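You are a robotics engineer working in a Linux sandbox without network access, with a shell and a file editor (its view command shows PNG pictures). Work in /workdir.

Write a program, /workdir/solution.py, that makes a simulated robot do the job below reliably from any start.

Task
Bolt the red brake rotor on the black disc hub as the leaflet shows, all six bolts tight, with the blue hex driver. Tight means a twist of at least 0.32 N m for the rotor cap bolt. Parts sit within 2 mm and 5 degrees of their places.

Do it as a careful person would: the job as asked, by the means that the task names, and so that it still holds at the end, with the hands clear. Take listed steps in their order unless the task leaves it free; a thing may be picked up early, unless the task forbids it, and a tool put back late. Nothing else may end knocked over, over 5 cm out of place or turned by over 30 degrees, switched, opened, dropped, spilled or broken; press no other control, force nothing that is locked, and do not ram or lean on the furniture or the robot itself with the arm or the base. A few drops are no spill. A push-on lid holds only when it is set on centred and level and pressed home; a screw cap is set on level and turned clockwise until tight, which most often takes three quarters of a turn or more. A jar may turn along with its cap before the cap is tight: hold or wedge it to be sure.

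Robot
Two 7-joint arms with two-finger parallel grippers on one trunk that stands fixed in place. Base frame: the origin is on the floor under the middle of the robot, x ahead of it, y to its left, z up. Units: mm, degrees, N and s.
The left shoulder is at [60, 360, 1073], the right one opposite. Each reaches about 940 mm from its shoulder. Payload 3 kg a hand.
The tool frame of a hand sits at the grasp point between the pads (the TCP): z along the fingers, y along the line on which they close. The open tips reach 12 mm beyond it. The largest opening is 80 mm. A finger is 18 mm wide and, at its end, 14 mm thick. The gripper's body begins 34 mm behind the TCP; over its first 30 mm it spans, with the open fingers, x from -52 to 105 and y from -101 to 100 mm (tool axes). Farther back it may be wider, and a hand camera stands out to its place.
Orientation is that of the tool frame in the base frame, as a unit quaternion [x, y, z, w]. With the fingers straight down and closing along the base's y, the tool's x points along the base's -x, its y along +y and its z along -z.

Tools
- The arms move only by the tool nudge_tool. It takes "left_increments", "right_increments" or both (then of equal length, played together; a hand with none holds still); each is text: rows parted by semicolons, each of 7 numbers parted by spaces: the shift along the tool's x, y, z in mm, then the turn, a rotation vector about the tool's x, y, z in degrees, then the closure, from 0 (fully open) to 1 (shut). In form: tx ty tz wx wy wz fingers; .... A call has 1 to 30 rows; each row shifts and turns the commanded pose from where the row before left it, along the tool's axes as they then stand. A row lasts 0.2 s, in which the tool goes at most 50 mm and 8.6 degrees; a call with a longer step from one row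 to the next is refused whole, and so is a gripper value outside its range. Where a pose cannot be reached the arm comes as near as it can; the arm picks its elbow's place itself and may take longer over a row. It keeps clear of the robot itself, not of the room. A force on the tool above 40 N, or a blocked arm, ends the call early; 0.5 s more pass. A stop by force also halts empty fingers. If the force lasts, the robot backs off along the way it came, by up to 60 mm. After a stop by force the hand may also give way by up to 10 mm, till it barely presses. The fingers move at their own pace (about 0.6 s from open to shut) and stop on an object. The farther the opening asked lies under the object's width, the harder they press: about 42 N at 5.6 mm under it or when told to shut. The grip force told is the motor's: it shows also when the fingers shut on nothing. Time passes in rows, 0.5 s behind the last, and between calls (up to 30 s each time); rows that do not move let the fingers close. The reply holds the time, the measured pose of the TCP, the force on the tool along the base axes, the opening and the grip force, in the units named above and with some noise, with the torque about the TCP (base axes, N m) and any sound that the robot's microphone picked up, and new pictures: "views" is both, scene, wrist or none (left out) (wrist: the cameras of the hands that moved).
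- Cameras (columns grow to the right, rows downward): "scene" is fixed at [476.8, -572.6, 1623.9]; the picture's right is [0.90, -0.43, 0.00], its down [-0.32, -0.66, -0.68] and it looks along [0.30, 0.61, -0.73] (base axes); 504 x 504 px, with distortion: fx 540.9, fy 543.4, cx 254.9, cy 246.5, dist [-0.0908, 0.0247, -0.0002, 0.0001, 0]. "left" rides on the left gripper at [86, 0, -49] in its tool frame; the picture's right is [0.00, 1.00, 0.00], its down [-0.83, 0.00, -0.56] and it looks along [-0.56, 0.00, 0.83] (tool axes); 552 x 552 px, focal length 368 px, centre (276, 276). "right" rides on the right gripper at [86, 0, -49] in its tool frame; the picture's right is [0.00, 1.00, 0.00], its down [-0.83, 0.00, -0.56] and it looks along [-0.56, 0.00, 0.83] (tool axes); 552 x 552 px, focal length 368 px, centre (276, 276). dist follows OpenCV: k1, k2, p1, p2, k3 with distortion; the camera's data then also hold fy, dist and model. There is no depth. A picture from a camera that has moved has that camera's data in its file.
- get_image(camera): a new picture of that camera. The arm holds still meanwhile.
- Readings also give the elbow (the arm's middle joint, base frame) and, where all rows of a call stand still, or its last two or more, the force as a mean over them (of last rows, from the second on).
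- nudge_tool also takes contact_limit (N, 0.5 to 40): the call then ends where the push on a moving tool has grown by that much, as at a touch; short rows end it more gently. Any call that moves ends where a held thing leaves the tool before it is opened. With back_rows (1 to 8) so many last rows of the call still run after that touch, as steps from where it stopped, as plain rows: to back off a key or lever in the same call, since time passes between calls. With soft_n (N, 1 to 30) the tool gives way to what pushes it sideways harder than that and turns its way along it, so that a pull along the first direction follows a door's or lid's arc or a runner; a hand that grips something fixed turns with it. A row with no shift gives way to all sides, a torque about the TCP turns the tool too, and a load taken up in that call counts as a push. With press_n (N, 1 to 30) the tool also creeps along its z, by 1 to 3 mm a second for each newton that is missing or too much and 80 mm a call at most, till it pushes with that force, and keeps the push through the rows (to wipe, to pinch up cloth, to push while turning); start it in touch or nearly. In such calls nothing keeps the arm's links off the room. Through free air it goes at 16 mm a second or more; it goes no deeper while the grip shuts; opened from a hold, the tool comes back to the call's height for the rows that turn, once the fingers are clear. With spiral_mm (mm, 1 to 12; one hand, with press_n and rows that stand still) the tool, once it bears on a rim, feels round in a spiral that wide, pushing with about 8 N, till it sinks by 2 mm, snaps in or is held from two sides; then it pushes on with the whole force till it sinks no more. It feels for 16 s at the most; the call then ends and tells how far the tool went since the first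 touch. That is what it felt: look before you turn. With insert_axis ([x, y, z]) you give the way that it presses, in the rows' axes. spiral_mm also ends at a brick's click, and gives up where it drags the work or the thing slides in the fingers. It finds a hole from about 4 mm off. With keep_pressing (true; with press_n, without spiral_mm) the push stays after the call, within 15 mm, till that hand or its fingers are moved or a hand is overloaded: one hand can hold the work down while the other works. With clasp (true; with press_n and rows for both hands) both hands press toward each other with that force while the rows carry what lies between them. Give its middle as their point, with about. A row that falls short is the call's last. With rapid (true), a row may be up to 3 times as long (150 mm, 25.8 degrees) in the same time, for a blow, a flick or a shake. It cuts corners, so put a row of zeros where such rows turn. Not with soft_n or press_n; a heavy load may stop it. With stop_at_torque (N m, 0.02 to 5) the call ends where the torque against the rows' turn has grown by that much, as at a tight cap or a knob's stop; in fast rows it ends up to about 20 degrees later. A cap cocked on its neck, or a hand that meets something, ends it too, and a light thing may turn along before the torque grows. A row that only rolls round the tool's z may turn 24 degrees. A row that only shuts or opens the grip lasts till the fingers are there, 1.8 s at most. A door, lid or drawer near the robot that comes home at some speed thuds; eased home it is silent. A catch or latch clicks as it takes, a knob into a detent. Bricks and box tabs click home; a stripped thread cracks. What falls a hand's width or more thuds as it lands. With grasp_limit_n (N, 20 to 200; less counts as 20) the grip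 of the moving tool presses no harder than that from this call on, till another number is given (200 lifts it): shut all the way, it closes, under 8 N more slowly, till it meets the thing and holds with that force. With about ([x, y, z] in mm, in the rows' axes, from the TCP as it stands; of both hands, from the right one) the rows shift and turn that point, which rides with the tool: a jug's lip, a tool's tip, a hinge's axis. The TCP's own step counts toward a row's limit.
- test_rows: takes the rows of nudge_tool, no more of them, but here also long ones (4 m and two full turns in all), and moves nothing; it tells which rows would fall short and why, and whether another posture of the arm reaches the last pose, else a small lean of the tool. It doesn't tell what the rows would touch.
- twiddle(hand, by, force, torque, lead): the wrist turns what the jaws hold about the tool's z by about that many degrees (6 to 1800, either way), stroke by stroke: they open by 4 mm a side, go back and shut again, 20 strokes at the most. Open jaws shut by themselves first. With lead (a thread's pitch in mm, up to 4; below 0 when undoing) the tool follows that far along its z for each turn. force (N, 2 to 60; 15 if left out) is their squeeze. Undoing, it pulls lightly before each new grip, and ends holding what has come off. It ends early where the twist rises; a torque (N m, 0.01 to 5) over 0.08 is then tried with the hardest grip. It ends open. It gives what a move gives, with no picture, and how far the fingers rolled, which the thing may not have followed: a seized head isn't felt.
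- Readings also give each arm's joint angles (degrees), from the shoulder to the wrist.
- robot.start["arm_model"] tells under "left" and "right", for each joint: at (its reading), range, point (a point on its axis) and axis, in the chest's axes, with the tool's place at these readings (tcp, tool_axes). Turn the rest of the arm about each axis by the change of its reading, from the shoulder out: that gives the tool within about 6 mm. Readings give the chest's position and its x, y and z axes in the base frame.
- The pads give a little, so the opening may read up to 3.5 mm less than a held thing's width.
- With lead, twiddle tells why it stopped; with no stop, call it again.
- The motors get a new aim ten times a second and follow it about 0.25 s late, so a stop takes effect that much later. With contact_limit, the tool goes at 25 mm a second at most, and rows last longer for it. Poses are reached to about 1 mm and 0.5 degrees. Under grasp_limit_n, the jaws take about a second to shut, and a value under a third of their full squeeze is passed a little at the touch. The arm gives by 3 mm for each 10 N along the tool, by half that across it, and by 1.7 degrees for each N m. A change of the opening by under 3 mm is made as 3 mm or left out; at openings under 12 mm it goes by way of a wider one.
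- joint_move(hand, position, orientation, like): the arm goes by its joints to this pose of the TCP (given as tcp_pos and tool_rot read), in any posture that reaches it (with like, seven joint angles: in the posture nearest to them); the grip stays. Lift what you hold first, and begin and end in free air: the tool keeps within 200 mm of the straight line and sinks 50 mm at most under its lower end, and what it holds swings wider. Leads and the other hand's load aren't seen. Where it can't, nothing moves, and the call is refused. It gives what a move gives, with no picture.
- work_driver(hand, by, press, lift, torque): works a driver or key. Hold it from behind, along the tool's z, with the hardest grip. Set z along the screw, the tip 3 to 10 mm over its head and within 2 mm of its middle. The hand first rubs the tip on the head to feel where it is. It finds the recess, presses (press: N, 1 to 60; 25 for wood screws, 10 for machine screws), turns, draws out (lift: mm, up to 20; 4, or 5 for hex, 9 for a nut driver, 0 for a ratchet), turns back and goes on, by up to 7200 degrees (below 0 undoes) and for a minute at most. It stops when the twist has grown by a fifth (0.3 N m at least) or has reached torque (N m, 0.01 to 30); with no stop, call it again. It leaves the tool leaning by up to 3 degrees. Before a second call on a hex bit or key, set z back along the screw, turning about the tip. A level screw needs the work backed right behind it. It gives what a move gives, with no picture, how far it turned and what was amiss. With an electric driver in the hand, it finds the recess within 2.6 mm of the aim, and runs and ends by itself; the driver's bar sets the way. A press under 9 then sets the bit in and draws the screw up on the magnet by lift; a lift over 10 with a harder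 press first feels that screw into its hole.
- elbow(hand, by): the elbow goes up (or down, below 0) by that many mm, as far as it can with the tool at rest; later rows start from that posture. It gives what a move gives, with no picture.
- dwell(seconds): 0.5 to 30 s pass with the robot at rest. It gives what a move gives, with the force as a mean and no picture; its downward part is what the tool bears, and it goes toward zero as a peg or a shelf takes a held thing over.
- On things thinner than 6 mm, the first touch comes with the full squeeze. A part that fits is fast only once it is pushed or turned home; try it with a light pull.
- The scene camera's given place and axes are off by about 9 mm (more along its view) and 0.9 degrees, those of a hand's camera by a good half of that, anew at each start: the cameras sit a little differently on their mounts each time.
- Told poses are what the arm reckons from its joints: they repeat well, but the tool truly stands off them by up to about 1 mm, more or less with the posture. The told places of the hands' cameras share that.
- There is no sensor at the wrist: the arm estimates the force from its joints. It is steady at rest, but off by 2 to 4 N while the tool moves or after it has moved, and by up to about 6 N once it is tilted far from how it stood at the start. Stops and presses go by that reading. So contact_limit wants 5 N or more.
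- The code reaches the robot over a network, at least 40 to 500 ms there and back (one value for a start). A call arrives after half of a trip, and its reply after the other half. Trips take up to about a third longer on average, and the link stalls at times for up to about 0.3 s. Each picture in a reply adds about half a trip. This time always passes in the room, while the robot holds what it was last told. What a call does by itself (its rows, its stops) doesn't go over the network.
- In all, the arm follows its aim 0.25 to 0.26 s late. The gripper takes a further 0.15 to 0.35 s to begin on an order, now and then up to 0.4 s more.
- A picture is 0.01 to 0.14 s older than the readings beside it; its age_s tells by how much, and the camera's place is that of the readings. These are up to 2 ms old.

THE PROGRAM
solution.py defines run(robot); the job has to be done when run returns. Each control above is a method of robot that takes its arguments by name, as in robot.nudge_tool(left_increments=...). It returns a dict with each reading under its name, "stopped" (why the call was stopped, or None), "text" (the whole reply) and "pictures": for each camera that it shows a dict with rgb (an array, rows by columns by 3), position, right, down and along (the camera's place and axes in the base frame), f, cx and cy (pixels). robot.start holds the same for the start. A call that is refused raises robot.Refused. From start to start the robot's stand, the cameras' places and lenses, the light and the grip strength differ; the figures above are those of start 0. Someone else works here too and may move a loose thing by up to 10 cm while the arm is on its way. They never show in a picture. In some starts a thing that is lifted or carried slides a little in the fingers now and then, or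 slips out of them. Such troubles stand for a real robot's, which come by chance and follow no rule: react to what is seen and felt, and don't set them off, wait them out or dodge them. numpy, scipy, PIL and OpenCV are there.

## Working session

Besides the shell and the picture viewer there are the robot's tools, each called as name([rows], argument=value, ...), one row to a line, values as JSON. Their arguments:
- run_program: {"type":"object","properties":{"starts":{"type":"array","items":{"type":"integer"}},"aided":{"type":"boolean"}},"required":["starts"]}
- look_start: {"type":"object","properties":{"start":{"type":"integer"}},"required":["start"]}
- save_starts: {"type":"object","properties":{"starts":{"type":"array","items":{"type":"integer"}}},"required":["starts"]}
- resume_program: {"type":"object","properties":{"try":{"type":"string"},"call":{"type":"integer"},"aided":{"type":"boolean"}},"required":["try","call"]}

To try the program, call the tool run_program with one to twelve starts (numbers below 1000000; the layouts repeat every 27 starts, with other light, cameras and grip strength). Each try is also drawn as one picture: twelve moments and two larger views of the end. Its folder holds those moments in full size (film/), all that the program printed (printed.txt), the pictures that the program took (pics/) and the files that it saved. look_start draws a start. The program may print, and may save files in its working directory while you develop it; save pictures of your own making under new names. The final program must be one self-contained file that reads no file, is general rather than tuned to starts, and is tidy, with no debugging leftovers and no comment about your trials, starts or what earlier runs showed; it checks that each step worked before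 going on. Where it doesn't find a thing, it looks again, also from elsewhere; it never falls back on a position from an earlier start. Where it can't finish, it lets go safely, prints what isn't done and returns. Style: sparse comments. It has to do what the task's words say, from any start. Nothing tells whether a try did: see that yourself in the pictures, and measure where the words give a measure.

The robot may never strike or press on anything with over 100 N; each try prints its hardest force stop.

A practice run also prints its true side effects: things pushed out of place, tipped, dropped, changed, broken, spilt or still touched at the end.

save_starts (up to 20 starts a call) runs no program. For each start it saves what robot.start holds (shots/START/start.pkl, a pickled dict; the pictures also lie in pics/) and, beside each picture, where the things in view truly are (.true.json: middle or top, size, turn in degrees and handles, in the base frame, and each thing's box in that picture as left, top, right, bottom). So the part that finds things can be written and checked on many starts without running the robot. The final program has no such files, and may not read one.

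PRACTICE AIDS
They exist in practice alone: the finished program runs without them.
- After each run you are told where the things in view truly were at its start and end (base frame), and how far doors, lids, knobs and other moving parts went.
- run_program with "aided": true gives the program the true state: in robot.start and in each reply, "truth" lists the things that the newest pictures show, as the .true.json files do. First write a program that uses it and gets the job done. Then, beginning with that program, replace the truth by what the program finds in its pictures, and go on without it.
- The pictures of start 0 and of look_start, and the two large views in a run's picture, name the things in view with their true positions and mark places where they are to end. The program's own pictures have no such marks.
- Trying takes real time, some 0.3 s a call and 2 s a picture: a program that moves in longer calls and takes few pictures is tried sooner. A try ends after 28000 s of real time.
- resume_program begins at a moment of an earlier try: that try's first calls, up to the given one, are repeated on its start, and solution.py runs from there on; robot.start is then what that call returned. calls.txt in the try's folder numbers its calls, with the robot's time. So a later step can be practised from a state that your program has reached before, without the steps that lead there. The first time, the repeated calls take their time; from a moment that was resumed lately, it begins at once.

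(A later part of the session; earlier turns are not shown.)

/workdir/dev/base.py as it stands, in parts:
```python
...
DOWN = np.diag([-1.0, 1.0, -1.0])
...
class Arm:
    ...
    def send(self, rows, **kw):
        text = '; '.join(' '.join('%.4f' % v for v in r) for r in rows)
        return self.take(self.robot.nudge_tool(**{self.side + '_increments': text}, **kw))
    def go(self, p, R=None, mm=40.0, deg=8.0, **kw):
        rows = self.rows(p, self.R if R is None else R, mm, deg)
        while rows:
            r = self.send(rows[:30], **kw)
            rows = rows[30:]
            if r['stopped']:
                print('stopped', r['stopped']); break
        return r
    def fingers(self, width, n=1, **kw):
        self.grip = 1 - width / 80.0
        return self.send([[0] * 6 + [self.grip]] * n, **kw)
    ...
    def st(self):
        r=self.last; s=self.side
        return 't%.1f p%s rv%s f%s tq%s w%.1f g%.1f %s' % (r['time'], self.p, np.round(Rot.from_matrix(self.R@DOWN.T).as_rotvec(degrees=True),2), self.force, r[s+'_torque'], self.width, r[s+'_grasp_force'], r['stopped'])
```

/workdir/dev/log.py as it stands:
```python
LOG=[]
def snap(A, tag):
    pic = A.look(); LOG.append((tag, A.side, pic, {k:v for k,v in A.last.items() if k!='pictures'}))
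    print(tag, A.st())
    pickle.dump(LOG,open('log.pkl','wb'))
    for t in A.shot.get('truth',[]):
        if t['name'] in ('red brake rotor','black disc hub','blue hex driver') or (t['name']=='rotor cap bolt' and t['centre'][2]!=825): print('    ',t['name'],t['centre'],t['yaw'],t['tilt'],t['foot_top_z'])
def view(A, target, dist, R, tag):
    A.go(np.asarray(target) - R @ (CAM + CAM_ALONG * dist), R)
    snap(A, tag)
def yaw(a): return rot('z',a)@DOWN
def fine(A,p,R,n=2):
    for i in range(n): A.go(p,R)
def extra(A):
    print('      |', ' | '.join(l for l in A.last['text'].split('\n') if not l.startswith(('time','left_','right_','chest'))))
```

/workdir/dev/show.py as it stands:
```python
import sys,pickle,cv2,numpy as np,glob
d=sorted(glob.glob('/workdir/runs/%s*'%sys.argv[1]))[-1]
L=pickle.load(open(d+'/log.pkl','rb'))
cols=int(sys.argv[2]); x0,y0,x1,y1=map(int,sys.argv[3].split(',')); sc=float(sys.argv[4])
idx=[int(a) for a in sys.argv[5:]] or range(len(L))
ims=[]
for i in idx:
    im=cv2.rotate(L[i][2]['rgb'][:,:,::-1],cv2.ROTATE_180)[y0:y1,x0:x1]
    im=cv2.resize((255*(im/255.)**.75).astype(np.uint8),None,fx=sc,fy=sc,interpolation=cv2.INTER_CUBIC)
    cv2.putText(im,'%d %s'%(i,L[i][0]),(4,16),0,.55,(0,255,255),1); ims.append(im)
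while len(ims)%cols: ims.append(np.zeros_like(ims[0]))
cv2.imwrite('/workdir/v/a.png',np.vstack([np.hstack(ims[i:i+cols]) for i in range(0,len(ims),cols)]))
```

View /workdir/v/a.png

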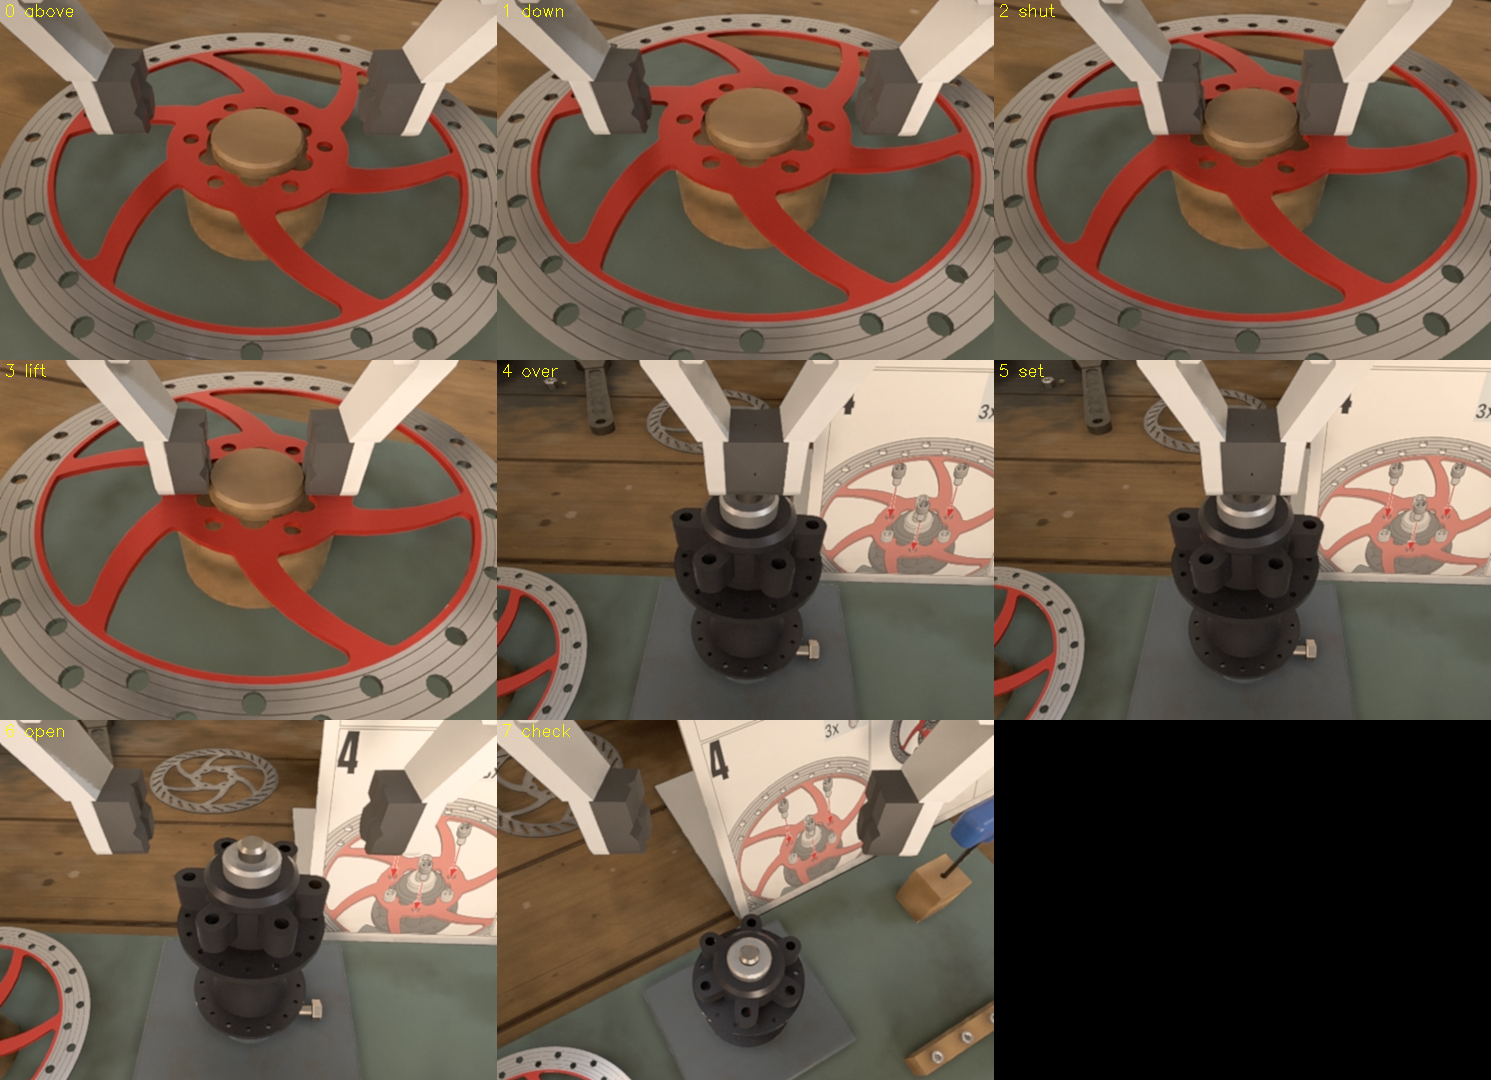

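```bash
cd /workdir; sed -n 8,30p runs/006*/printed.txt | cut -c1-260
```

```text
t12.2 p[659.2 189.6 854.1] rv[ 0.    0.   21.56] f[-0.5 -1.  -0.4] tq[0.27, -0.22, -0.04] w0.0 g24.1 None
above t17.0 p[659.4 190.3 858.2] rv[ 0.    0.   21.56] f[-0.6 -0.1 -0.8] tq[0.15, 0.01, -0.02] w64.6 g0.1 None
     red brake rotor [660.0, 190.0, 838.0] -70.0 0 [837.0, 839.0]
     black disc hub [685.0, 20.0, 877.0] -90.0 0 [809.0, 945.0]
     blue hex driver [700.0, -170.0, 871.0] -90.0 0 [809.0, 933.0]
stopped stopped in row 7 (left hand): the force on the tool changed by as much as was asked; the commanded pose now lies on the row's line, as far along as the tool got
down t19.5 p[659.1 190.4 850.8] rv[ 0.    0.   21.09] f[-0.4 -0.9 -0.5] tq[0.11, -0.18, 0.05] w64.6 g0.0 stopped in row 7 (left hand): the force on the tool changed by as much as was asked; the commanded pose now lies on the row's line, as far along as the too
     red brake rotor [660.0, 190.0, 838.0] -70.0 0 [837.0, 839.0]
     black disc hub [685.0, 20.0, 877.0] -90.0 0 [809.0, 945.0]
     blue hex driver [700.0, -170.0, 871.0] -90.0 0 [809.0, 933.0]
shut t21.7 p[659.2 190.1 850.9] rv[ 0.    0.   21.09] f[-0.2 -1.9 -0.9] tq[-0.2, -0.33, -0.07] w29.1 g34.8 None
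     red brake rotor [660.0, 190.0, 838.0] -70.0 0 [837.0, 839.0]
     black disc hub [685.0, 20.0, 877.0] -90.0 0 [809.0, 945.0]
     blue hex driver [700.0, -170.0, 871.0] -90.0 0 [809.0, 933.0]
lift t23.6 p[656.6 189.5 857.1] rv[ 0.58  0.69 21.43] f[  0.3  -5.8 -21.7] tq[0.46, 0.17, -0.02] w29.1 g35.1 None
     red brake rotor [657.0, 190.0, 844.0] -70.0 1 [842.0, 846.0]
     rotor cap bolt [589.0, -136.0, 827.0] -90.0 1 [821.0, 834.0]
     rotor cap bolt [589.0, -164.0, 827.0] -90.0 1 [820.0, 833.0]
     rotor cap bolt [589.0, -192.0, 826.0] -90.0 1 [820.0, 833.0]
     rotor cap bolt [590.0, -220.0, 826.0] -90.0 1 [819.0, 833.0]
     black disc hub [683.0, 19.0, 881.0] -90.0 1 [812.0, 950.0]
     blue hex driver [699.0, -171.0, 872.0] -90.0 2 [809.0, 935.0]
stopped stopped in row 4 (left hand): the held thing left the tool; the commanded pose is now the measured one
```

```bash
cd /workdir; cat > dev/e3.py <<'EOF'
def run(robot):
    L, R = Arm(robot, 'left'), Arm(robot, 'right')
    R.go([480,-330,1100], DOWN)
    ro=np.array([659.3,189.8,838.]); hub=np.array([684.6,19.9,929.7])
    L.go(ro+[0,0,120], yaw(21.5))
    for w,a in [(80,35),(80,27),(80,43),(72,30),(72,25),(66,27),(66,24),(62,23)]:
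        L.grip=1-w/80
        fine(L,ro+[0,0,18], yaw(a))
        L.go(ro+[0,0,4], yaw(a), mm=1, contact_limit=5); print(w,a,L.st()[:100])
        L.go(ro+[0,0,18], mm=5)
    snap(L,'x')
    L.grip=0
    L.go(ro+[0,0,150], yaw(0))
    L.go(hub+[0,0,60], yaw(-3))
    fine(L,hub+[0,0,30], yaw(-3))
    L.go(hub+[0,0,-8], yaw(-3),mm=3,contact_limit=6); snap(L,'down')
    L.send([[0,0,0,0,0,0,0]]*3); print(L.st())
    L.fingers(0,3); snap(L,'shut')
    for i in range(5):
        L.send([[0,0,-2,0,0,0,1]]+[[0,0,0,0,0,0,1]]*2); print(L.st())
    snap(L,'up')
    L.go(L.p+[-30,0,0],mm=4); snap(L,'moved')
    L.go(L.p+[0,0,-12],mm=1,contact_limit=15); snap(L,'set')
    L.fingers(80,3); snap(L,'open')
EOF
cat dev/base.py dev/log.py dev/e3.py > solution.py
```

```text
(no output)
```

run_program(starts=[1], aided=true)

```text
start 1: the program ran to its end; ended at 88 s after 56 calls; force stops 0; side effects: none; picture: runs/007_start1/film.png
truly, at the start (base frame, mm): red brake rotor middle [660.0, 190.0, 838.0], turned -70.0 degrees; rotor cap bolt middle [590.0, -80.0, 825.0], turned -90.0 degrees; rotor cap bolt middle [590.0, -136.0, 825.0], turned -90.0 degrees; rotor cap bolt middle [590.0, -164.0, 825.0], turned -90.0 degrees; rotor cap bolt middle [590.0, -192.0, 825.0], turned -90.0 degrees; rotor cap bolt middle [590.0, -220.0, 825.0], turned -90.0 degrees; blue hex driver middle [700.0, -170.0, 871.0], turned -90.0 degrees; rotor leaflet middle [860.0, -230.0, 933.0], turned -90.0 degrees; black disc hub middle [685.0, 20.0, 877.0], turned -90.0 degrees; rotor job board middle [640.0, 20.0, 824.0], turned -90.0 degrees; green star driver middle [630.0, 479.0, 806.0], turned -90.0 degrees
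truly, at the end (base frame, mm): red brake rotor middle [661.0, 190.0, 838.0], turned -72.0 degrees; rotor cap bolt middle [590.0, -80.0, 825.0], turned -90.0 degrees; rotor cap bolt middle [590.0, -108.0, 825.0], turned -90.0 degrees; rotor cap bolt middle [590.0, -136.0, 825.0], turned -90.0 degrees; rotor cap bolt middle [590.0, -164.0, 825.0], turned -90.0 degrees; rotor cap bolt middle [590.0, -192.0, 825.0], turned -90.0 degrees; rotor cap bolt middle [590.0, -220.0, 825.0], turned -90.0 degrees; black disc hub middle [656.0, 20.0, 877.0], turned -90.0 degrees; rotor job board middle [640.0, 20.0, 824.0], turned -90.0 degrees; blue hex driver middle [700.0, -170.0, 871.0], turned -90.0 degrees; rotor leaflet middle [860.0, -230.0, 933.0], turned -90.0 degrees; slotted brake rotor middle [1025.0, 75.0, 801.0], turned -80.0 degrees; green star driver middle [630.0, 479.0, 806.0], turned -90.0 degrees
wn t67.9 p[684.6  19.8 921.1] rv[ 0.    0.11 -3.09] f[ 0.2 -1.1 -1.4] tq[0.11, -0.05, 0.06] w80.1 g0.0 None
     red brake rotor [661.0, 190.0, 838.0] -72.0 0 [837.0, 839.0]
     black disc hub [685.0, 20.0, 877.0] -90.0 0 [809.0, 945.0]
     blue hex driver [700.0, -170.0, 871.0] -90.0 0 [809.0, 933.0]
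t69.6 p[684.7  19.7 921.5] rv[ 0.    0.11 -3.09] f[ 0.3 -1.2 -1.3] tq[0.11, -0.03, 0.07] w80.1 g0.0 None
shut t71.3 p[684.7  19.9 921.4] rv[ 0.    0.11 -3.09] f[ 0.1 -1.2 -1.6] tq[0.14, -0.04, 0.04] w57.5 g34.3 None
     red brake rotor [661.0, 190.0, 838.0] -72.0 0 [837.0, 839.0]
     black disc hub [685.0, 20.0, 877.0] -90.0 0 [809.0, 945.0]
     blue hex driver [700.0, -170.0, 871.0] -90.0 0 [809.0, 933.0]
t73.1 p[684.7  19.9 921.4] rv[ 0.    0.11 -3.09] f[ 0.4 -1.6 -6.8] tq[0.24, -0.03, 0.08] w57.5 g35.3 None
t74.4 p[684.7  19.9 921.5] rv[ 0.    0.23 -3.09] f[  0.3  -1.8 -12.6] tq[0.08, -0.05, 0.03] w57.5 g35.1 None
t75.8 p[684.7  19.9 921.5] rv[ 0.    0.23 -3.09] f[  0.   -1.9 -18.7] tq[0.18, -0.01, 0.07] w57.5 g35.5 None
t77.1 p[684.9  20.1 922.9] rv[ 0.    0.23 -3.09] f[  0.2  -0.8 -20.2] tq[0.12, -0.07, -0.02] w57.5 g35.3 None
t78.5 p[685.   20.4 924.6] rv[ 0.    0.23 -3.09] f[  0.2  -1.2 -21.5] tq[0.14, -0.04, -0.05] w57.5 g35.3 None
up t78.5 p[685.   20.4 924.6] rv[ 0.    0.23 -3.09] f[  0.2  -1.2 -21.5] tq[0.14, -0.04, -0.05] w57.5 g35.3 None
     red brake rotor [661.0, 190.0, 838.0] -72.0 0 [837.0, 839.0]
     black disc hub [685.0, 20.0, 880.0] -90.0 0 [812.0, 948.0]
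     blue hex driver [700.0, -170.0, 871.0] -90.0 0 [809.0, 933.0]
moved t81.1 p[655.4  19.9 931.1] rv[ 0.    0.23 -3.09] f[  1.6  -1.  -21.3] tq[0.18, 0.16, 0.02] w57.5 g35.0 None
     red brake rotor [661.0, 190.0, 838.0] -72.0 0 [837.0, 839.0]
     black disc hub [656.0, 20.0, 886.0] -90.0 0 [818.0, 955.0]
     blue hex driver [700.0, -170.0, 871.0] -90.0 0 [809.0, 933.0]
set t84.7 p[655.9  19.6 921.9] rv[ 0.    0.11 -3.09] f[  2.3   1.8 -15.5] tq[-0.15, 0.03, 0.04] w57.5 g35.1 None
     red brake rotor [661.0, 190.0, 838.0] -72.0 0 [837.0, 839.0]
     black disc hub [656.0, 20.0, 877.0] -90.0 0 [809.0, 945.0]
     blue hex driver [700.0, -170.0, 871.0] -90.0 0 [809.0, 933.0]
open t87.6 p[655.8  19.6 922.2] rv[ 0.11  0.23 -3.09] f[ 1.7 -0.2 -1. ] tq[-0.04, 0.25, 0.05] w80.1 g0.1 None
     red brake rotor [661.0, 190.0, 838.0] -72.0 0 [837.0, 839.0]
     black disc hub [656.0, 20.0, 877.0] -90.0 0 [809.0, 945.0]
     blue hex driver [700.0, -170.0, 871.0] -90.0 0 [809.0, 933.0]
```

```bash
cd /workdir; grep -v stopped runs/007*/printed.txt | cut -c1-160 | head -3;  grep -E '^[0-9]' runs/007*/printed.txt
```

```text
80 35 t9.1 p[659.2 191.4 841.5] rv[ 0.    0.23 34.91] f[-0.7 -0.4 -1. ] tq[0.16, -0.21, 0.02] w80.1 g0.1 N
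80 27 t15.9 p[659.  189.7 842.6] rv[-0.23 -0.23 26.82] f[ 0.2  0.2 -0.3] tq[-0.06, 0.06, 0.02] w80.1 g0.0 
80 43 t22.1 p[659.6 190.2 851. ] rv[ 0.12 -0.23 42.82] f[ 1.7 -0.9 -0.1] tq[0.19, 0.11, 0.0] w80.1 g0.2 st
80 35 t9.1 p[659.2 191.4 841.5] rv[ 0.    0.23 34.91] f[-0.7 -0.4 -1. ] tq[0.16, -0.21, 0.02] w80.1 g0.1 N
80 27 t15.9 p[659.  189.7 842.6] rv[-0.23 -0.23 26.82] f[ 0.2  0.2 -0.3] tq[-0.06, 0.06, 0.02] w80.1 g0.0 
80 43 t22.1 p[659.6 190.2 851. ] rv[ 0.12 -0.23 42.82] f[ 1.7 -0.9 -0.1] tq[0.19, 0.11, 0.0] w80.1 g0.2 st
72 30 t29.6 p[659.  190.  841.3] rv[ 0.   -0.23 30.02] f[-0.1 -0.2  0.3] tq[0.06, -0.01, -0.05] w72.1 g0.0
72 25 t36.5 p[659.2 189.2 841.5] rv[-0.12 -0.12 25.07] f[ 0.1 -0.6 -0.1] tq[0.11, 0.05, -0.03] w72.1 g0.0 
66 27 t43.5 p[658.9 189.5 849.5] rv[ 0.12 -0.12 26.96] f[-0.6  0.2  2.5] tq[0.2, 0.07, 0.06] w66.1 g0.3 st
66 24 t50.0 p[659.4 189.  842.1] rv[ 0.   -0.35 23.9 ] f[ 0.1  0.2 -0.8] tq[0.02, 0.02, -0.1] w66.0 g0.2 N
62 23 t57.5 p[659.5 190.7 842.6] rv[ 0.   -0.23 22.96] f[-0.6 -1.2 -1.2] tq[0.12, -0.07, 0.08] w62.1 g0.1 
```

```bash
cd /workdir; cat > dev/e4.py <<'EOF'
def run(robot):
    L, R = Arm(robot, 'left'), Arm(robot, 'right')
    A=L
    cp=A.p.copy(); cR=A.R.copy()
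    def mv(d,n=1,hold=0,w=(0,0,0),**kw):
        nonlocal cp,cR
        rows=[]
        for i in range(n):
            rows.append([*(cR.T@np.array(d,float)/n),*(np.array(w)/n),0])
            cR=cR@Rot.from_rotvec(np.array(w)/n,degrees=True).as_matrix()
        A.send(rows+[[0]*7]*hold,**kw); cp=cp+d
        print(d,n,hold,kw or '','t%.1f'%A.last['time'],'err',(A.p-cp).round(1),Rot.from_matrix(A.R@cR.T).as_rotvec(degrees=True).round(2),A.force)
    mv([0,0,0])
    mv([100,-160,-170],8); mv([0,0,0]); mv([0,0,0],1,4)
    for i in range(4): mv([.2,0,0])
    for i in range(4): mv([-.2,0,0])
    for i in range(3): mv([0,.5,0])
    for i in range(3): mv([0,-.5,0])
    mv([0,0,-15],15); mv([0,0,0]); mv([0,0,15],2)
    mv([0,0,-15],15,contact_limit=5); mv([0,0,15],2,2)
    mv([0,0,-15],3,2); mv([0,0,15],2,2)
    mv([0,0,-15],3,0,contact_limit=5); mv([0,0,15],2,2)
    mv([-50,50,30],3); mv([50,-50,-30],3);mv([-50,50,30],3,2); mv([50,-50,-30],3,2)
    mv([0,0,0],2,0,(0,0,30)); mv([0,0,0],2,0,(0,0,-30))
    mv([0,0,0],1,0,(0,0,.3)); mv([0,0,0],1,0,(0,0,.3));mv([0,0,0],1,0,(0,0,-.3))
    for i in range(4): mv([0,0,-2])
EOF
cat dev/base.py dev/log.py dev/e4.py > solution.py
```

```text
(no output)
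```

run_program(starts=[1])

```text
start 1: the program ran to its end; ended at 54 s after 40 calls; force stops 0; side effects: none; picture: runs/008_start1/film.png
truly, at the start (base frame, mm): red brake rotor middle [660.0, 190.0, 838.0], turned -70.0 degrees; rotor cap bolt middle [590.0, -80.0, 825.0], turned -90.0 degrees; rotor cap bolt middle [590.0, -136.0, 825.0], turned -90.0 degrees; rotor cap bolt middle [590.0, -164.0, 825.0], turned -90.0 degrees; rotor cap bolt middle [590.0, -192.0, 825.0], turned -90.0 degrees; rotor cap bolt middle [590.0, -220.0, 825.0], turned -90.0 degrees; blue hex driver middle [700.0, -170.0, 871.0], turned -90.0 degrees; rotor leaflet middle [860.0, -230.0, 933.0], turned -90.0 degrees; black disc hub middle [685.0, 20.0, 877.0], turned -90.0 degrees; rotor job board middle [640.0, 20.0, 824.0], turned -90.0 degrees; green star driver middle [630.0, 479.0, 806.0], turned -90.0 degrees
truly, at the end (base frame, mm): red brake rotor middle [660.0, 190.0, 838.0], turned -70.0 degrees; rotor cap bolt middle [590.0, -80.0, 825.0], turned -90.0 degrees; rotor cap bolt middle [590.0, -136.0, 825.0], turned -90.0 degrees; rotor cap bolt middle [590.0, -164.0, 825.0], turned -90.0 degrees; rotor cap bolt middle [590.0, -192.0, 825.0], turned -90.0 degrees; rotor cap bolt middle [590.0, -220.0, 825.0], turned -90.0 degrees; black disc hub middle [685.0, 20.0, 877.0], turned -90.0 degrees; rotor job board middle [640.0, 20.0, 824.0], turned -90.0 degrees; blue hex driver middle [700.0, -170.0, 871.0], turned -90.0 degrees; rotor leaflet middle [860.0, -230.0, 933.0], turned -90.0 degrees; slotted brake rotor middle [1025.0, 75.0, 801.0], turned -80.0 degrees; green star driver middle [630.0, 479.0, 806.0], turned -90.0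 degrees
 0.11  0.   -0.  ] [ 0.8 -0.2 -0.8]
[-0.2, 0, 0] 1 0  t14.5 err [-0.3  0.1  0.1] [ 0.11  0.   -0.  ] [ 0.8 -0.1 -0.8]
[-0.2, 0, 0] 1 0  t15.4 err [-0.1  0.1  0.1] [ 0.11  0.   -0.  ] [ 0.8 -0.3 -0.8]
[0, 0.5, 0] 1 0  t16.3 err [-0.1 -0.4  0.1] [ 0.11  0.   -0.  ] [ 0.7 -0.4 -0.9]
[0, 0.5, 0] 1 0  t17.3 err [-0.6  0.2 -0. ] [ 0.11  0.   -0.  ] [ 1.5 -0.5 -0.9]
[0, 0.5, 0] 1 0  t18.2 err [ 0.3  0.1 -0. ] [ 0.11  0.   -0.  ] [ 0.4  0.2 -1.5]
[0, -0.5, 0] 1 0  t19.1 err [0.3 0.6 0.1] [ 0.11  0.   -0.  ] [ 0.5  0.3 -1.6]
[0, -0.5, 0] 1 0  t20.1 err [-0.5  0.4  0.2] [ 0.11  0.   -0.  ] [ 0.8 -0.6 -1.5]
[0, -0.5, 0] 1 0  t21.1 err [-0.1  0.1 -0. ] [ 0.11  0.   -0.  ] [ 0.8 -0.1 -0.4]
[0, 0, -15] 15 0  t24.8 err [ 0.   0.2 -0.1] [ 0.11  0.   -0.  ] [ 0.3 -0.7 -0.5]
[0, 0, 0] 1 0  t25.7 err [ 0.   0.1 -0. ] [ 0.11  0.   -0.  ] [ 0.1 -0.6 -0.5]
[0, 0, 15] 2 0  t26.9 err [-0.1 -0.2 -0.4] [ 0.11  0.   -0.  ] [-0.8 -0.2 -0.4]
[0, 0, -15] 15 0 {'contact_limit': 5} t30.6 err [-0.1  0.2  0.4] [ 0.11  0.   -0.  ] [-0.9 -0.7 -1.5]
[0, 0, 15] 2 2  t32.2 err [-0.3  0.1 -0.2] [ 0.11  0.   -0.  ] [ 0.5 -1.  -1.5]
[0, 0, -15] 3 2  t33.9 err [ 0.1 -0.   0.1] [ 0.11  0.   -0.  ] [ 0.7 -0.1 -0.4]
[0, 0, 15] 2 2  t35.5 err [-0.1  0.1 -0.2] [ 0.11  0.   -0.  ] [-0.2  0.1 -1.5]
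[0, 0, -15] 3 0 {'contact_limit': 5} t36.8 err [ 0.2 -0.1  0.3] [ 0.11  0.   -0.  ] [ 0.4 -0.8 -0.6]
[0, 0, 15] 2 2  t38.4 err [-0.2 -0.   0.3] [ 0.11  0.   -0.  ] [ 0.  -0.7 -2.4]
[-50, 50, 30] 3 0  t39.7 err [-0.2  0.1 -0.3] [ 0.   -0.11  0.  ] [ 0.4 -0.5 -1. ]
[50, -50, -30] 3 0  t41.0 err [-0.3 -0.6 -0.4] [ 0.23  0.11 -0.  ] [ 0.5  0.4 -1.9]
[-50, 50, 30] 3 2  t42.8 err [ 0.1  0.2 -0.3] [ 0.11  0.   -0.  ] [ 0.1 -0.6 -1.2]
[50, -50, -30] 3 2  t44.6 err [-0.1  0.2 -0.2] [ 0.11  0.   -0.  ] [ 0.3 -0.7 -1.4]
[0, 0, 0] 2 0  t45.7 err [-0.1  0.3 -0.1] [ 0.14 -0.03 -0.27] [ 1.  -0.8 -0.8]
[0, 0, 0] 2 0  t46.8 err [-0.2  0.3 -0.1] [ 0.11 -0.    0.23] [-0.9  0.  -1.7]
[0, 0, 0] 1 0  t47.8 err [-0.2  0.4 -0.3] [ 0.12 -0.    0.19] [-0.8 -0.4 -2.2]
[0, 0, 0] 1 0  t48.7 err [-0.2  0.4 -0.2] [ 0.12 -0.   -0.09] [-0.4 -1.2 -2.3]
[0, 0, 0] 1 0  t49.6 err [-0.2  0.4 -0.4] [ 0.12 -0.    0.19] [-0.3 -0.5 -1.7]
[0, 0, -2] 1 0  t50.5 err [-0.4  0.3  0.3] [ 0.12 -0.    0.19] [-0.1 -0.1 -1.5]
[0, 0, -2] 1 0  t51.5 err [-0.4  0.4  0.1] [ 0.12 -0.    0.19] [ 0.3 -0.4 -0.5]
[0, 0, -2] 1 0  t52.4 err [-0.3  0.4 -0. ] [ 0.12 -0.    0.19] [-0.3 -0.4 -0.9]
[0, 0, -2] 1 0  t53.4 err [-0.5  0.4 -0. ] [ 0.12 -0.    0.19] [ 0.8 -1.  -1.6]
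```

```bash
cd /workdir; head -12 runs/008*/printed.txt
```

```text
[0, 0, 0] 1 0  t1.4 err [0.  0.1 0. ] [0. 0. 0.] [-0.2 -0.2 -0.1]
[100, -160, -170] 8 0  t4.5 err [0.1 0.2 1.7] [ 0.11  0.   -0.  ] [ 1. -1. -2.]
[0, 0, 0] 1 0  t6.2 err [-0.1  0.1  0.3] [ 0.11  0.   -0.  ] [ 2.   0.1 -1.1]
[0, 0, 0] 1 4  t7.9 err [-0.1  0.1  0.2] [ 0.11  0.   -0.  ] [ 2.   0.  -1.1]
[0.2, 0, 0] 1 0  t8.8 err [-0.3  0.1  0.2] [ 0.11  0.   -0.  ] [ 1.9  0.  -0.9]
[0.2, 0, 0] 1 0  t9.8 err [-0.5  0.1  0.2] [ 0.11  0.   -0.  ] [ 2.   0.1 -1.1]
[0.2, 0, 0] 1 0  t10.7 err [-0.7  0.1  0.2] [ 0.11  0.   -0.  ] [ 2.2 -0.1 -0.8]
[0.2, 0, 0] 1 0  t11.7 err [0.1 0.8 0.1] [ 0.11  0.   -0.  ] [ 1.6 -0.2 -0.7]
[-0.2, 0, 0] 1 0  t12.6 err [0.2 0.7 0.1] [ 0.11  0.   -0.  ] [ 1.6 -0.2 -0.7]
[-0.2, 0, 0] 1 0  t13.5 err [-0.6 -0.   0.1] [ 0.11  0.   -0.  ] [ 0.8 -0.2 -0.8]
[-0.2, 0, 0] 1 0  t14.5 err [-0.3  0.1  0.1] [ 0.11  0.   -0.  ] [ 0.8 -0.1 -0.8]
[-0.2, 0, 0] 1 0  t15.4 err [-0.1  0.1  0.1] [ 0.11  0.   -0.  ] [ 0.8 -0.3 -0.8]
```

```bash
cd /workdir; cat > dev/m4.py <<'EOF'
import numpy as np,cv2
from scipy.ndimage import map_coordinates, distance_transform_edt as edt
a=np.load('dev/rect.npy'); red=(a[...,0]-a[...,1])>60
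D=(edt(~red)-edt(red))/8
for w in (60,62,64,66,68,70,72,76,80):
    o=[]
    for t in range(-2,20,2):
        u=np.r_[np.linspace(0,14,15),np.linspace(0,14,15),[14]*5]+w/2; v=np.r_[[9]*15,[-9]*15,np.linspace(-9,9,5)]
        c,s=np.cos(np.radians(t)),np.sin(np.radians(t))
        x,y=c*u-s*v,s*u+c*v
        o.append(map_coordinates(D,[(85-y)*8,(x+85)*8],order=1).min())
    print(w,np.round(o,1))
EOF
python3 dev/m4.py
cat > dev/base.py <<'EOF'
import numpy as np, cv2, pickle
from scipy.spatial.transform import Rotation as Rot
np.set_printoptions(suppress=True, precision=2, linewidth=200)
DOWN = np.diag([-1.0, 1.0, -1.0])
CAM = np.array([86.0, 0.0, -49.0])
CAM_ALONG = np.array([-0.5614, 0.0, 0.8275])

def rot(axis, deg):
    return Rot.from_euler(axis, deg, degrees=True).as_matrix()

class Arm:
    def __init__(self, robot, side):
        self.robot, self.side = robot, side
        self.take(robot.start); self.sync()
        self.grip = 0.0 if self.width > 78 else (1.0 if self.last[side+'_grasp_force']>5 else 1-self.width/80)
    def sync(self):
        self.cp, self.cR = self.p.copy(), self.R.copy()
    def take(self, r):
        s = self.side
        self.last = r
        self.p = np.array(r[s + '_tcp_pos'], float)
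        self.R = Rot.from_quat(r[s + '_tool_rot']).as_matrix()
        self.force = np.array(r[s + '_ft_force'], float)
        self.width = r[s + '_gripper_width']
        return r
    def rows(self, p, R, mm=40.0, deg=8.0):
        dp = np.asarray(p, float) - self.cp
        w = Rot.from_matrix(self.cR.T @ R).as_rotvec()
        n = max(1, int(np.ceil(max(np.linalg.norm(dp) / mm, np.degrees(np.linalg.norm(w)) / deg))))
        out = []
        for i in range(n):
            Ri = self.cR @ Rot.from_rotvec(w * i / n).as_matrix()
            out.append([*(Ri.T @ dp / n), *np.degrees(w / n), self.grip])
        return out
    def send(self, rows, **kw):
        text = '; '.join(' '.join('%.4f' % v for v in r) for r in rows)
        r = self.take(self.robot.nudge_tool(**{self.side + '_increments': text}, **kw))
        for row in rows:
            self.cp = self.cp + self.cR @ row[:3]
            self.cR = self.cR @ Rot.from_rotvec(row[3:6], degrees=True).as_matrix()
        if r['stopped'] or 'press_n' in kw or 'soft_n' in kw or 'out of reach' in r['text']: self.sync()
        return r
    def go(self, p, R=None, mm=40.0, deg=8.0, hold=0, **kw):
        rows = self.rows(p, self.cR if R is None else R, mm, deg)+[[0]*6+[self.grip]]*hold
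        while rows:
            r = self.send(rows[:30], **kw)
            rows = rows[30:]
            if r['stopped']: break
        return r
    def still(self, n=3, **kw):
        return self.send([[0] * 6 + [self.grip]] * n, **kw)
    def fingers(self, width, n=1, **kw):
        self.grip = 1 - width / 80.0
        return self.still(n, **kw)
    def look(self):
        self.shot = self.robot.get_image(camera=self.side)
        return self.shot['pictures'][self.side]
    def st(self):
        r=self.last; s=self.side
        return 't%.1f p%s e%s rv%s f%s tq%s w%.1f g%.1f %s' % (r['time'], self.p, self.p-self.cp, np.round(Rot.from_matrix(self.R@DOWN.T).as_rotvec(degrees=True),2), self.force, r[s+'_torque'], self.width, r[s+'_grasp_force'], (r['stopped'] or '')[:90])
EOF
sed -i 's/    for i in range(n): A.go(p,R)/    A.go(p,R,hold=2)/' dev/log.py
sed -i "s/if t\['name'\] in ('red brake rotor','black disc hub','blue hex driver') or (t\['name'\]=='rotor cap bolt' and t\['centre'\]\[2\]!=825): print/if t['name'] in ('red brake rotor','black disc hub','blue hex driver','rotor cap bolt') and SEEN.get(t['name'],[]).count(str(t['centre'])+str((t['yaw'],t['tilt'])))==0 and not (t['name']=='rotor cap bolt' and t['centre'][2]==825): SEEN.setdefault(t['name'],[]).append(str(t['centre'])+str((t['yaw'],t['tilt']))); print/; 1s/.*/LOG=[]; SEEN={}/" dev/log.py
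cat > dev/e3.py <<'EOF'
def run(robot):
    L, R = Arm(robot, 'left'), Arm(robot, 'right')
    R.go([480,-330,1100], DOWN)
    ro=np.array([659.3,189.8,838.]); hub=np.array([684.6,19.9,929.7])
    L.grip=1-76/80
    L.go(ro+[0,0,120], yaw(31))
    fine(L,ro+[0,0,20], yaw(31))
    L.go(ro+[0,0,5], yaw(31), mm=3, contact_limit=6); snap(L,'down')
    L.grip=1-68/80; L.go(ro+[0,0,5], yaw(25), deg=2, hold=2); print(L.st())
    L.grip=1-63/80; L.go(ro+[0,0,5], yaw(21), deg=2, hold=2); print(L.st())
    L.fingers(0,3); snap(L,'shut')
    L.go(ro+[0,0,30], yaw(21), mm=5); snap(L,'lift')
    L.go(ro+[0,0,140], yaw(21), mm=15)
    L.go(hub+[0,0,45], yaw(1), mm=15); 
    fine(L,hub+[0,0,25], yaw(1)); snap(L,'over')
    L.go(hub+[0,0,-2], yaw(1), mm=1.5, contact_limit=6); snap(L,'set'); extra(L)
    L.fingers(63,3); snap(L,'open')
    L.go(L.p+[0,0,30], mm=5); 
    view(L,hub,150,rot('z',-30)@rot('y',15)@DOWN,'check')
EOF
cat dev/base.py dev/log.py dev/e3.py > solution.py
```

```text
60 [-0.6  0.9  0.6 -0.3 -1.1 -2.  -2.9 -3.8 -4.8 -4.7 -4.6]
62 [-0.8  0.7  1.5  0.6 -0.3 -1.2 -2.2 -3.1 -4.1 -4.7 -4.6]
64 [-1.1  0.5  2.   1.5  0.6 -0.5 -1.4 -2.4 -3.4 -4.4 -4.6]
66 [-1.3  0.2  1.7  2.3  1.3  0.4 -0.7 -1.7 -2.7 -3.7 -4.6]
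68 [-1.6 -0.1  1.5  3.   2.1  1.1  0.2 -0.9 -2.  -3.  -4. ]
70 [-1.9 -0.4  1.2  2.8  2.9  1.9  0.9 -0.2 -1.2 -2.2 -3.2]
72 [-2.3 -0.7  0.9  2.5  3.7  2.7  1.6  0.6 -0.4 -1.4 -2.5]
76 [-3.  -1.3  0.3  2.   3.6  4.3  3.3  2.3  1.2  0.2 -1. ]
80 [-3.3 -2.  -0.4  1.3  3.   4.7  5.   3.9  2.8  1.7  0.6]
```

run_program(starts=[1], aided=true)

```text
start 1: the program ran to its end; ended at 34 s after 22 calls; force stops 0; side effects: none; picture: runs/009_start1/film.png
truly, at the start (base frame, mm): red brake rotor middle [660.0, 190.0, 838.0], turned -70.0 degrees; rotor cap bolt middle [590.0, -80.0, 825.0], turned -90.0 degrees; rotor cap bolt middle [590.0, -136.0, 825.0], turned -90.0 degrees; rotor cap bolt middle [590.0, -164.0, 825.0], turned -90.0 degrees; rotor cap bolt middle [590.0, -192.0, 825.0], turned -90.0 degrees; rotor cap bolt middle [590.0, -220.0, 825.0], turned -90.0 degrees; blue hex driver middle [700.0, -170.0, 871.0], turned -90.0 degrees; rotor leaflet middle [860.0, -230.0, 933.0], turned -90.0 degrees; black disc hub middle [685.0, 20.0, 877.0], turned -90.0 degrees; rotor job board middle [640.0, 20.0, 824.0], turned -90.0 degrees; green star driver middle [630.0, 479.0, 806.0], turned -90.0 degrees
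truly, at the end (base frame, mm): red brake rotor middle [685.0, 20.0, 931.0], turned -96.0 degrees; rotor cap bolt middle [590.0, -80.0, 825.0], turned -90.0 degrees; rotor cap bolt middle [590.0, -108.0, 825.0], turned -90.0 degrees; rotor cap bolt middle [590.0, -136.0, 825.0], turned -90.0 degrees; rotor cap bolt middle [590.0, -164.0, 825.0], turned -90.0 degrees; rotor cap bolt middle [590.0, -192.0, 825.0], turned -90.0 degrees; rotor cap bolt middle [590.0, -220.0, 825.0], turned -90.0 degrees; black disc hub middle [685.0, 20.0, 877.0], turned -90.0 degrees; blue hex driver middle [700.0, -170.0, 871.0], turned -90.0 degrees; rotor job board middle [640.0, 20.0, 824.0], turned -90.0 degrees; rotor leaflet middle [860.0, -230.0, 933.0], turned -90.0 degrees; slotted brake rotor middle [1025.0, 75.0, 801.0], turned -80.0 degrees
down t6.9 p[659.4 190.  843.2] e[0.1 0.2 0.2] rv[ 0.12 -0.12 30.96] f[ 1.   0.3 -1.3] tq[-0.04, 0.14, -0.02] w76.0 g0.1 
     red brake rotor [660.0, 190.0, 838.0] -70.0 0 [837.0, 839.0]
     black disc hub [685.0, 20.0, 877.0] -90.0 0 [809.0, 945.0]
     blue hex driver [700.0, -170.0, 871.0] -90.0 0 [809.0, 933.0]
t9.2 p[659.3 190.  843.2] e[0.  0.2 0.2] rv[ 0.12 -0.23 25.18] f[ 0.2 -0.7 -2.4] tq[0.16, -0.1, -0.03] w68.0 g0.1 
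t10.8 p[659.1 190.3 842.2] e[-0.2  0.5 -0.8] rv[ 0.12 -0.23 21.2 ] f[-0.1 -0.3 -1.5] tq[0.15, -0.06, -0.03] w63.1 g0.0 
shut t13.0 p[659.  190.2 842.2] e[-0.3  0.4 -0.8] rv[ 0.12 -0.23 21.2 ] f[-0.7 -0.4 -1.6] tq[0.18, -0.12, -0.02] w58.1 g34.7 
     red brake rotor [659.0, 190.0, 838.0] -72.0 0 [837.0, 839.0]
lift t15.1 p[658.8 190.2 867.6] e[-0.5  0.4 -0.4] rv[ 0.12 -0.23 21.2 ] f[ 0.  -0.6 -3.6] tq[0.08, -0.04, -0.18] w58.1 g34.6 
     red brake rotor [659.0, 190.0, 863.0] -72.0 0 [862.0, 864.0]
over t22.3 p[685.4  20.2 954.5] e[ 0.8  0.3 -0.2] rv[-0.11  0.    0.92] f[ 0.5 -1.8 -2.5] tq[0.09, -0.02, -0.11] w58.1 g35.0 
     red brake rotor [685.0, 20.0, 950.0] -92.0 0 [949.0, 952.0]
set t26.8 p[684.7  19.8 935.6] e[0. 0. 0.] rv[0.   0.   0.92] f[ 0.6 -0.4 -1.4] tq[0.09, 0.03, 0.0] w58.1 g34.4 stopped in row 17 (left hand): the force on the tool changed by as much as was asked; the 
     red brake rotor [685.0, 20.0, 931.0] -92.0 0 [930.0, 933.0]
      | left joints allow a turn about the tool's z of: [260.0, -100.0] | stopped in row 17 (left hand): the force on the tool changed by as much as was asked; the commanded pose now lies on the row's line, as far along as the tool got
open t28.9 p[684.7  19.8 935.6] e[0. 0. 0.] rv[0.   0.   0.92] f[ 0.4 -0.2 -1.2] tq[0.06, 0.01, 0.06] w63.1 g0.1 
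     red brake rotor [685.0, 20.0, 931.0] -96.0 0 [930.0, 932.0]
check t33.1 p[ 702.4    9.5 1000.9] e[-0.54  0.19 -0.9 ] rv[  4.07  14.64 -29.86] f[-0.2 -0.6 -1.4] tq[0.09, -0.03, -0.05] w63.1 g0.1
```

```bash
cd /workdir; python3 dev/show.py 009 3 0,0,552,400 0.9
```

```text
(no output)
```

View /workdir/v/a.png

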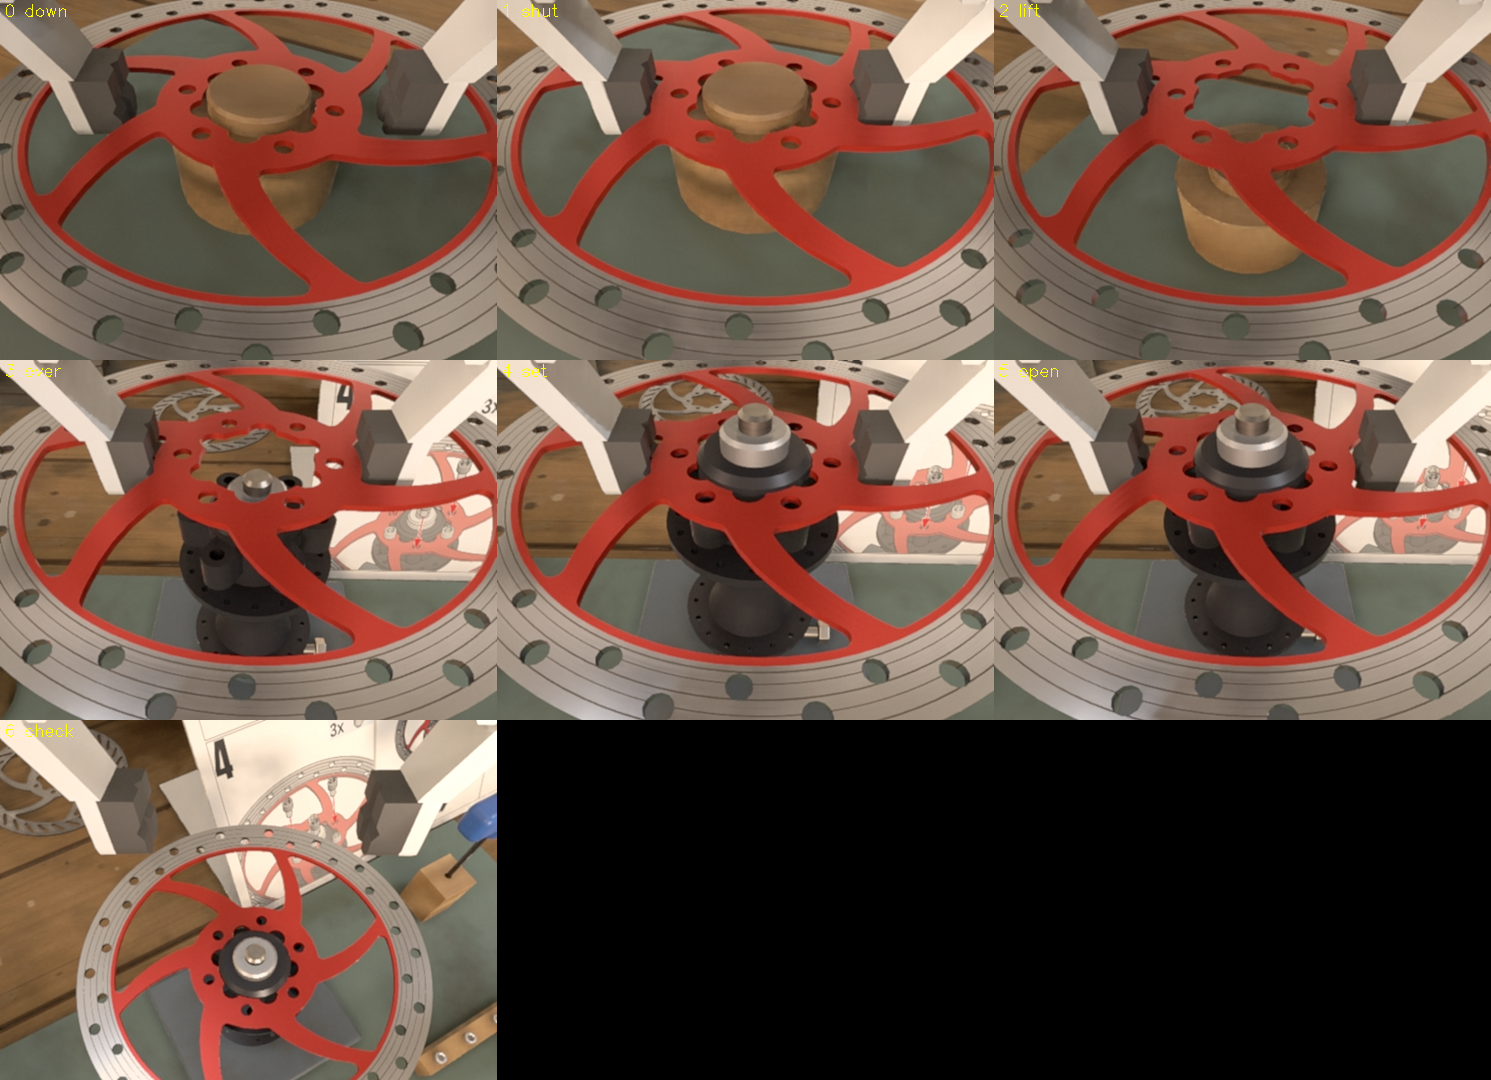

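```bash
cd /workdir; cat > dev/e3.py <<'EOF'
def pol(r,a,z=0): return np.array([r*np.cos(np.radians(a)),r*np.sin(np.radians(a)),z])
def run(robot):
    L, R = Arm(robot, 'left'), Arm(robot, 'right')
    R.go([480,-330,1100], DOWN)
    ro=np.array([659.3,189.8,838.]); hub=np.array([684.6,19.9,929.7])
    L.grip=1-28/80
    g=ro+pol(71.2,127)
    L.go(g+[0,0,120], yaw(37))
    fine(L,g+[0,0,20], yaw(37))
    L.go(g+[0,0,3], yaw(37), mm=3, contact_limit=6); snap(L,'down')
    L.fingers(0,3); snap(L,'shut')
    L.go(g+[0,0,30], mm=5); snap(L,'lift')
    L.go(g+[0,0,140], mm=15)
    g=hub+pol(71.2,107)
    L.go(g+[0,0,45], yaw(17), mm=15); 
    fine(L,g+[0,0,25], yaw(17)); snap(L,'over')
    L.go(g+[0,0,4], mm=1.5, contact_limit=6); snap(L,'set'); extra(L)
    L.fingers(26,3); snap(L,'open')
    L.go(L.cp+[0,0,30], mm=5); 
    view(L,hub,150,rot('z',-30)@rot('y',15)@DOWN,'check')
    L.go([560,250,1080],DOWN)
EOF
cat dev/base.py dev/log.py dev/e3.py > solution.py
```

```text
(no output)
```

run_program(starts=[1], aided=true)

```text
start 1: the program ran to its end; ended at 33 s after 21 calls; force stops 0; side effects: none; picture: runs/010_start1/film.png
truly, at the start (base frame, mm): red brake rotor middle [660.0, 190.0, 838.0], turned -70.0 degrees; rotor cap bolt middle [590.0, -80.0, 825.0], turned -90.0 degrees; rotor cap bolt middle [590.0, -136.0, 825.0], turned -90.0 degrees; rotor cap bolt middle [590.0, -164.0, 825.0], turned -90.0 degrees; rotor cap bolt middle [590.0, -192.0, 825.0], turned -90.0 degrees; rotor cap bolt middle [590.0, -220.0, 825.0], turned -90.0 degrees; blue hex driver middle [700.0, -170.0, 871.0], turned -90.0 degrees; rotor leaflet middle [860.0, -230.0, 933.0], turned -90.0 degrees; black disc hub middle [685.0, 20.0,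 877.0], turned -90.0 degrees; rotor job board middle [640.0, 20.0, 824.0], turned -90.0 degrees; green star driver middle [630.0, 479.0, 806.0], turned -90.0 degrees
truly, at the end (base frame, mm): red brake rotor middle [685.0, 20.0, 931.0], turned -90.0 degrees; rotor cap bolt middle [590.0, -80.0, 825.0], turned -90.0 degrees; rotor cap bolt middle [590.0, -108.0, 825.0], turned -90.0 degrees; rotor cap bolt middle [590.0, -136.0, 825.0], turned -90.0 degrees; rotor cap bolt middle [590.0, -164.0, 825.0], turned -90.0 degrees; rotor cap bolt middle [590.0, -192.0, 825.0], turned -90.0 degrees; rotor cap bolt middle [590.0, -220.0, 825.0], turned -90.0 degrees; blue hex driver middle [700.0, -170.0, 871.0], turned -90.0 degrees; green star driver middle [630.0, 479.0, 806.0], turned -90.0 degrees; black disc hub middle [685.0, 20.0, 877.0], turned -90.0 degrees; rotor job board middle [640.0, 20.0, 824.0], turned -90.0 degrees; rotor leaflet middle [860.0, -230.0, 933.0], turned -90.0 degrees; tyre lever middle [749.0, 552.0, 803.0], turned -86.0 degrees
down t7.6 p[616.7 246.8 841.2] e[0.25 0.14 0.2 ] rv[ 0.12  0.   36.98] f[-0.4  0.8 -1.8] tq[-0.1, -0.05, -0.05] w28.2 g0.0 
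     red brake rotor [660.0, 190.0, 838.0] -70.0 0 [837.0, 839.0]
     black disc hub [685.0, 20.0, 877.0] -90.0 0 [809.0, 945.0]
     blue hex driver [700.0, -170.0, 871.0] -90.0 0 [809.0, 933.0]
shut t9.7 p[616.6 246.8 841. ] e[0.15 0.14 0.  ] rv[ 0.23  0.12 36.98] f[-0.9  1.3 -1.3] tq[-0.11, -0.03, -0.04] w17.3 g35.1 
lift t12.2 p[616.4 246.5 868.1] e[-0.05 -0.16  0.1 ] rv[ 0.    0.12 36.94] f[-0.4 -0.4 -3.4] tq[0.24, 0.02, -0.22] w17.3 g35.0 
     red brake rotor [659.0, 190.0, 865.0] -70.0 0 [864.0, 866.0]
over t19.4 p[664.   87.9 954.4] e[ 0.22 -0.09 -0.3 ] rv[ 0.    0.   17.14] f[ 1.  -1.2 -2.6] tq[0.32, 0.08, -0.02] w17.3 g35.1 
     red brake rotor [685.0, 20.0, 952.0] -90.0 0 [950.0, 953.0]
set t23.3 p[664.   87.6 934.2] e[ 0.22 -0.39  0.5 ] rv[-0.12  0.   17.14] f[-0.1  0.  -0.1] tq[0.06, 0.06, -0.02] w17.3 g34.8 
     red brake rotor [685.0, 20.0, 931.0] -90.0 0 [930.0, 933.0]
      | left joints allow a turn about the tool's z of: [280.0, -80.0]
open t25.4 p[664.   87.6 934.2] e[ 0.22 -0.39  0.5 ] rv[-0.12  0.   17.14] f[-0.1  0.3  0. ] tq[0.03, 0.07, 0.0] w26.4 g0.2 
check t29.9 p[ 702.9    8.4 1003. ] e[-0.04 -0.91  1.2 ] rv[  3.95  14.29 -30.09] f[-0.6 -0.7 -0.5] tq[-0.02, 0.02, -0.11] w26.4 g0.2
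```

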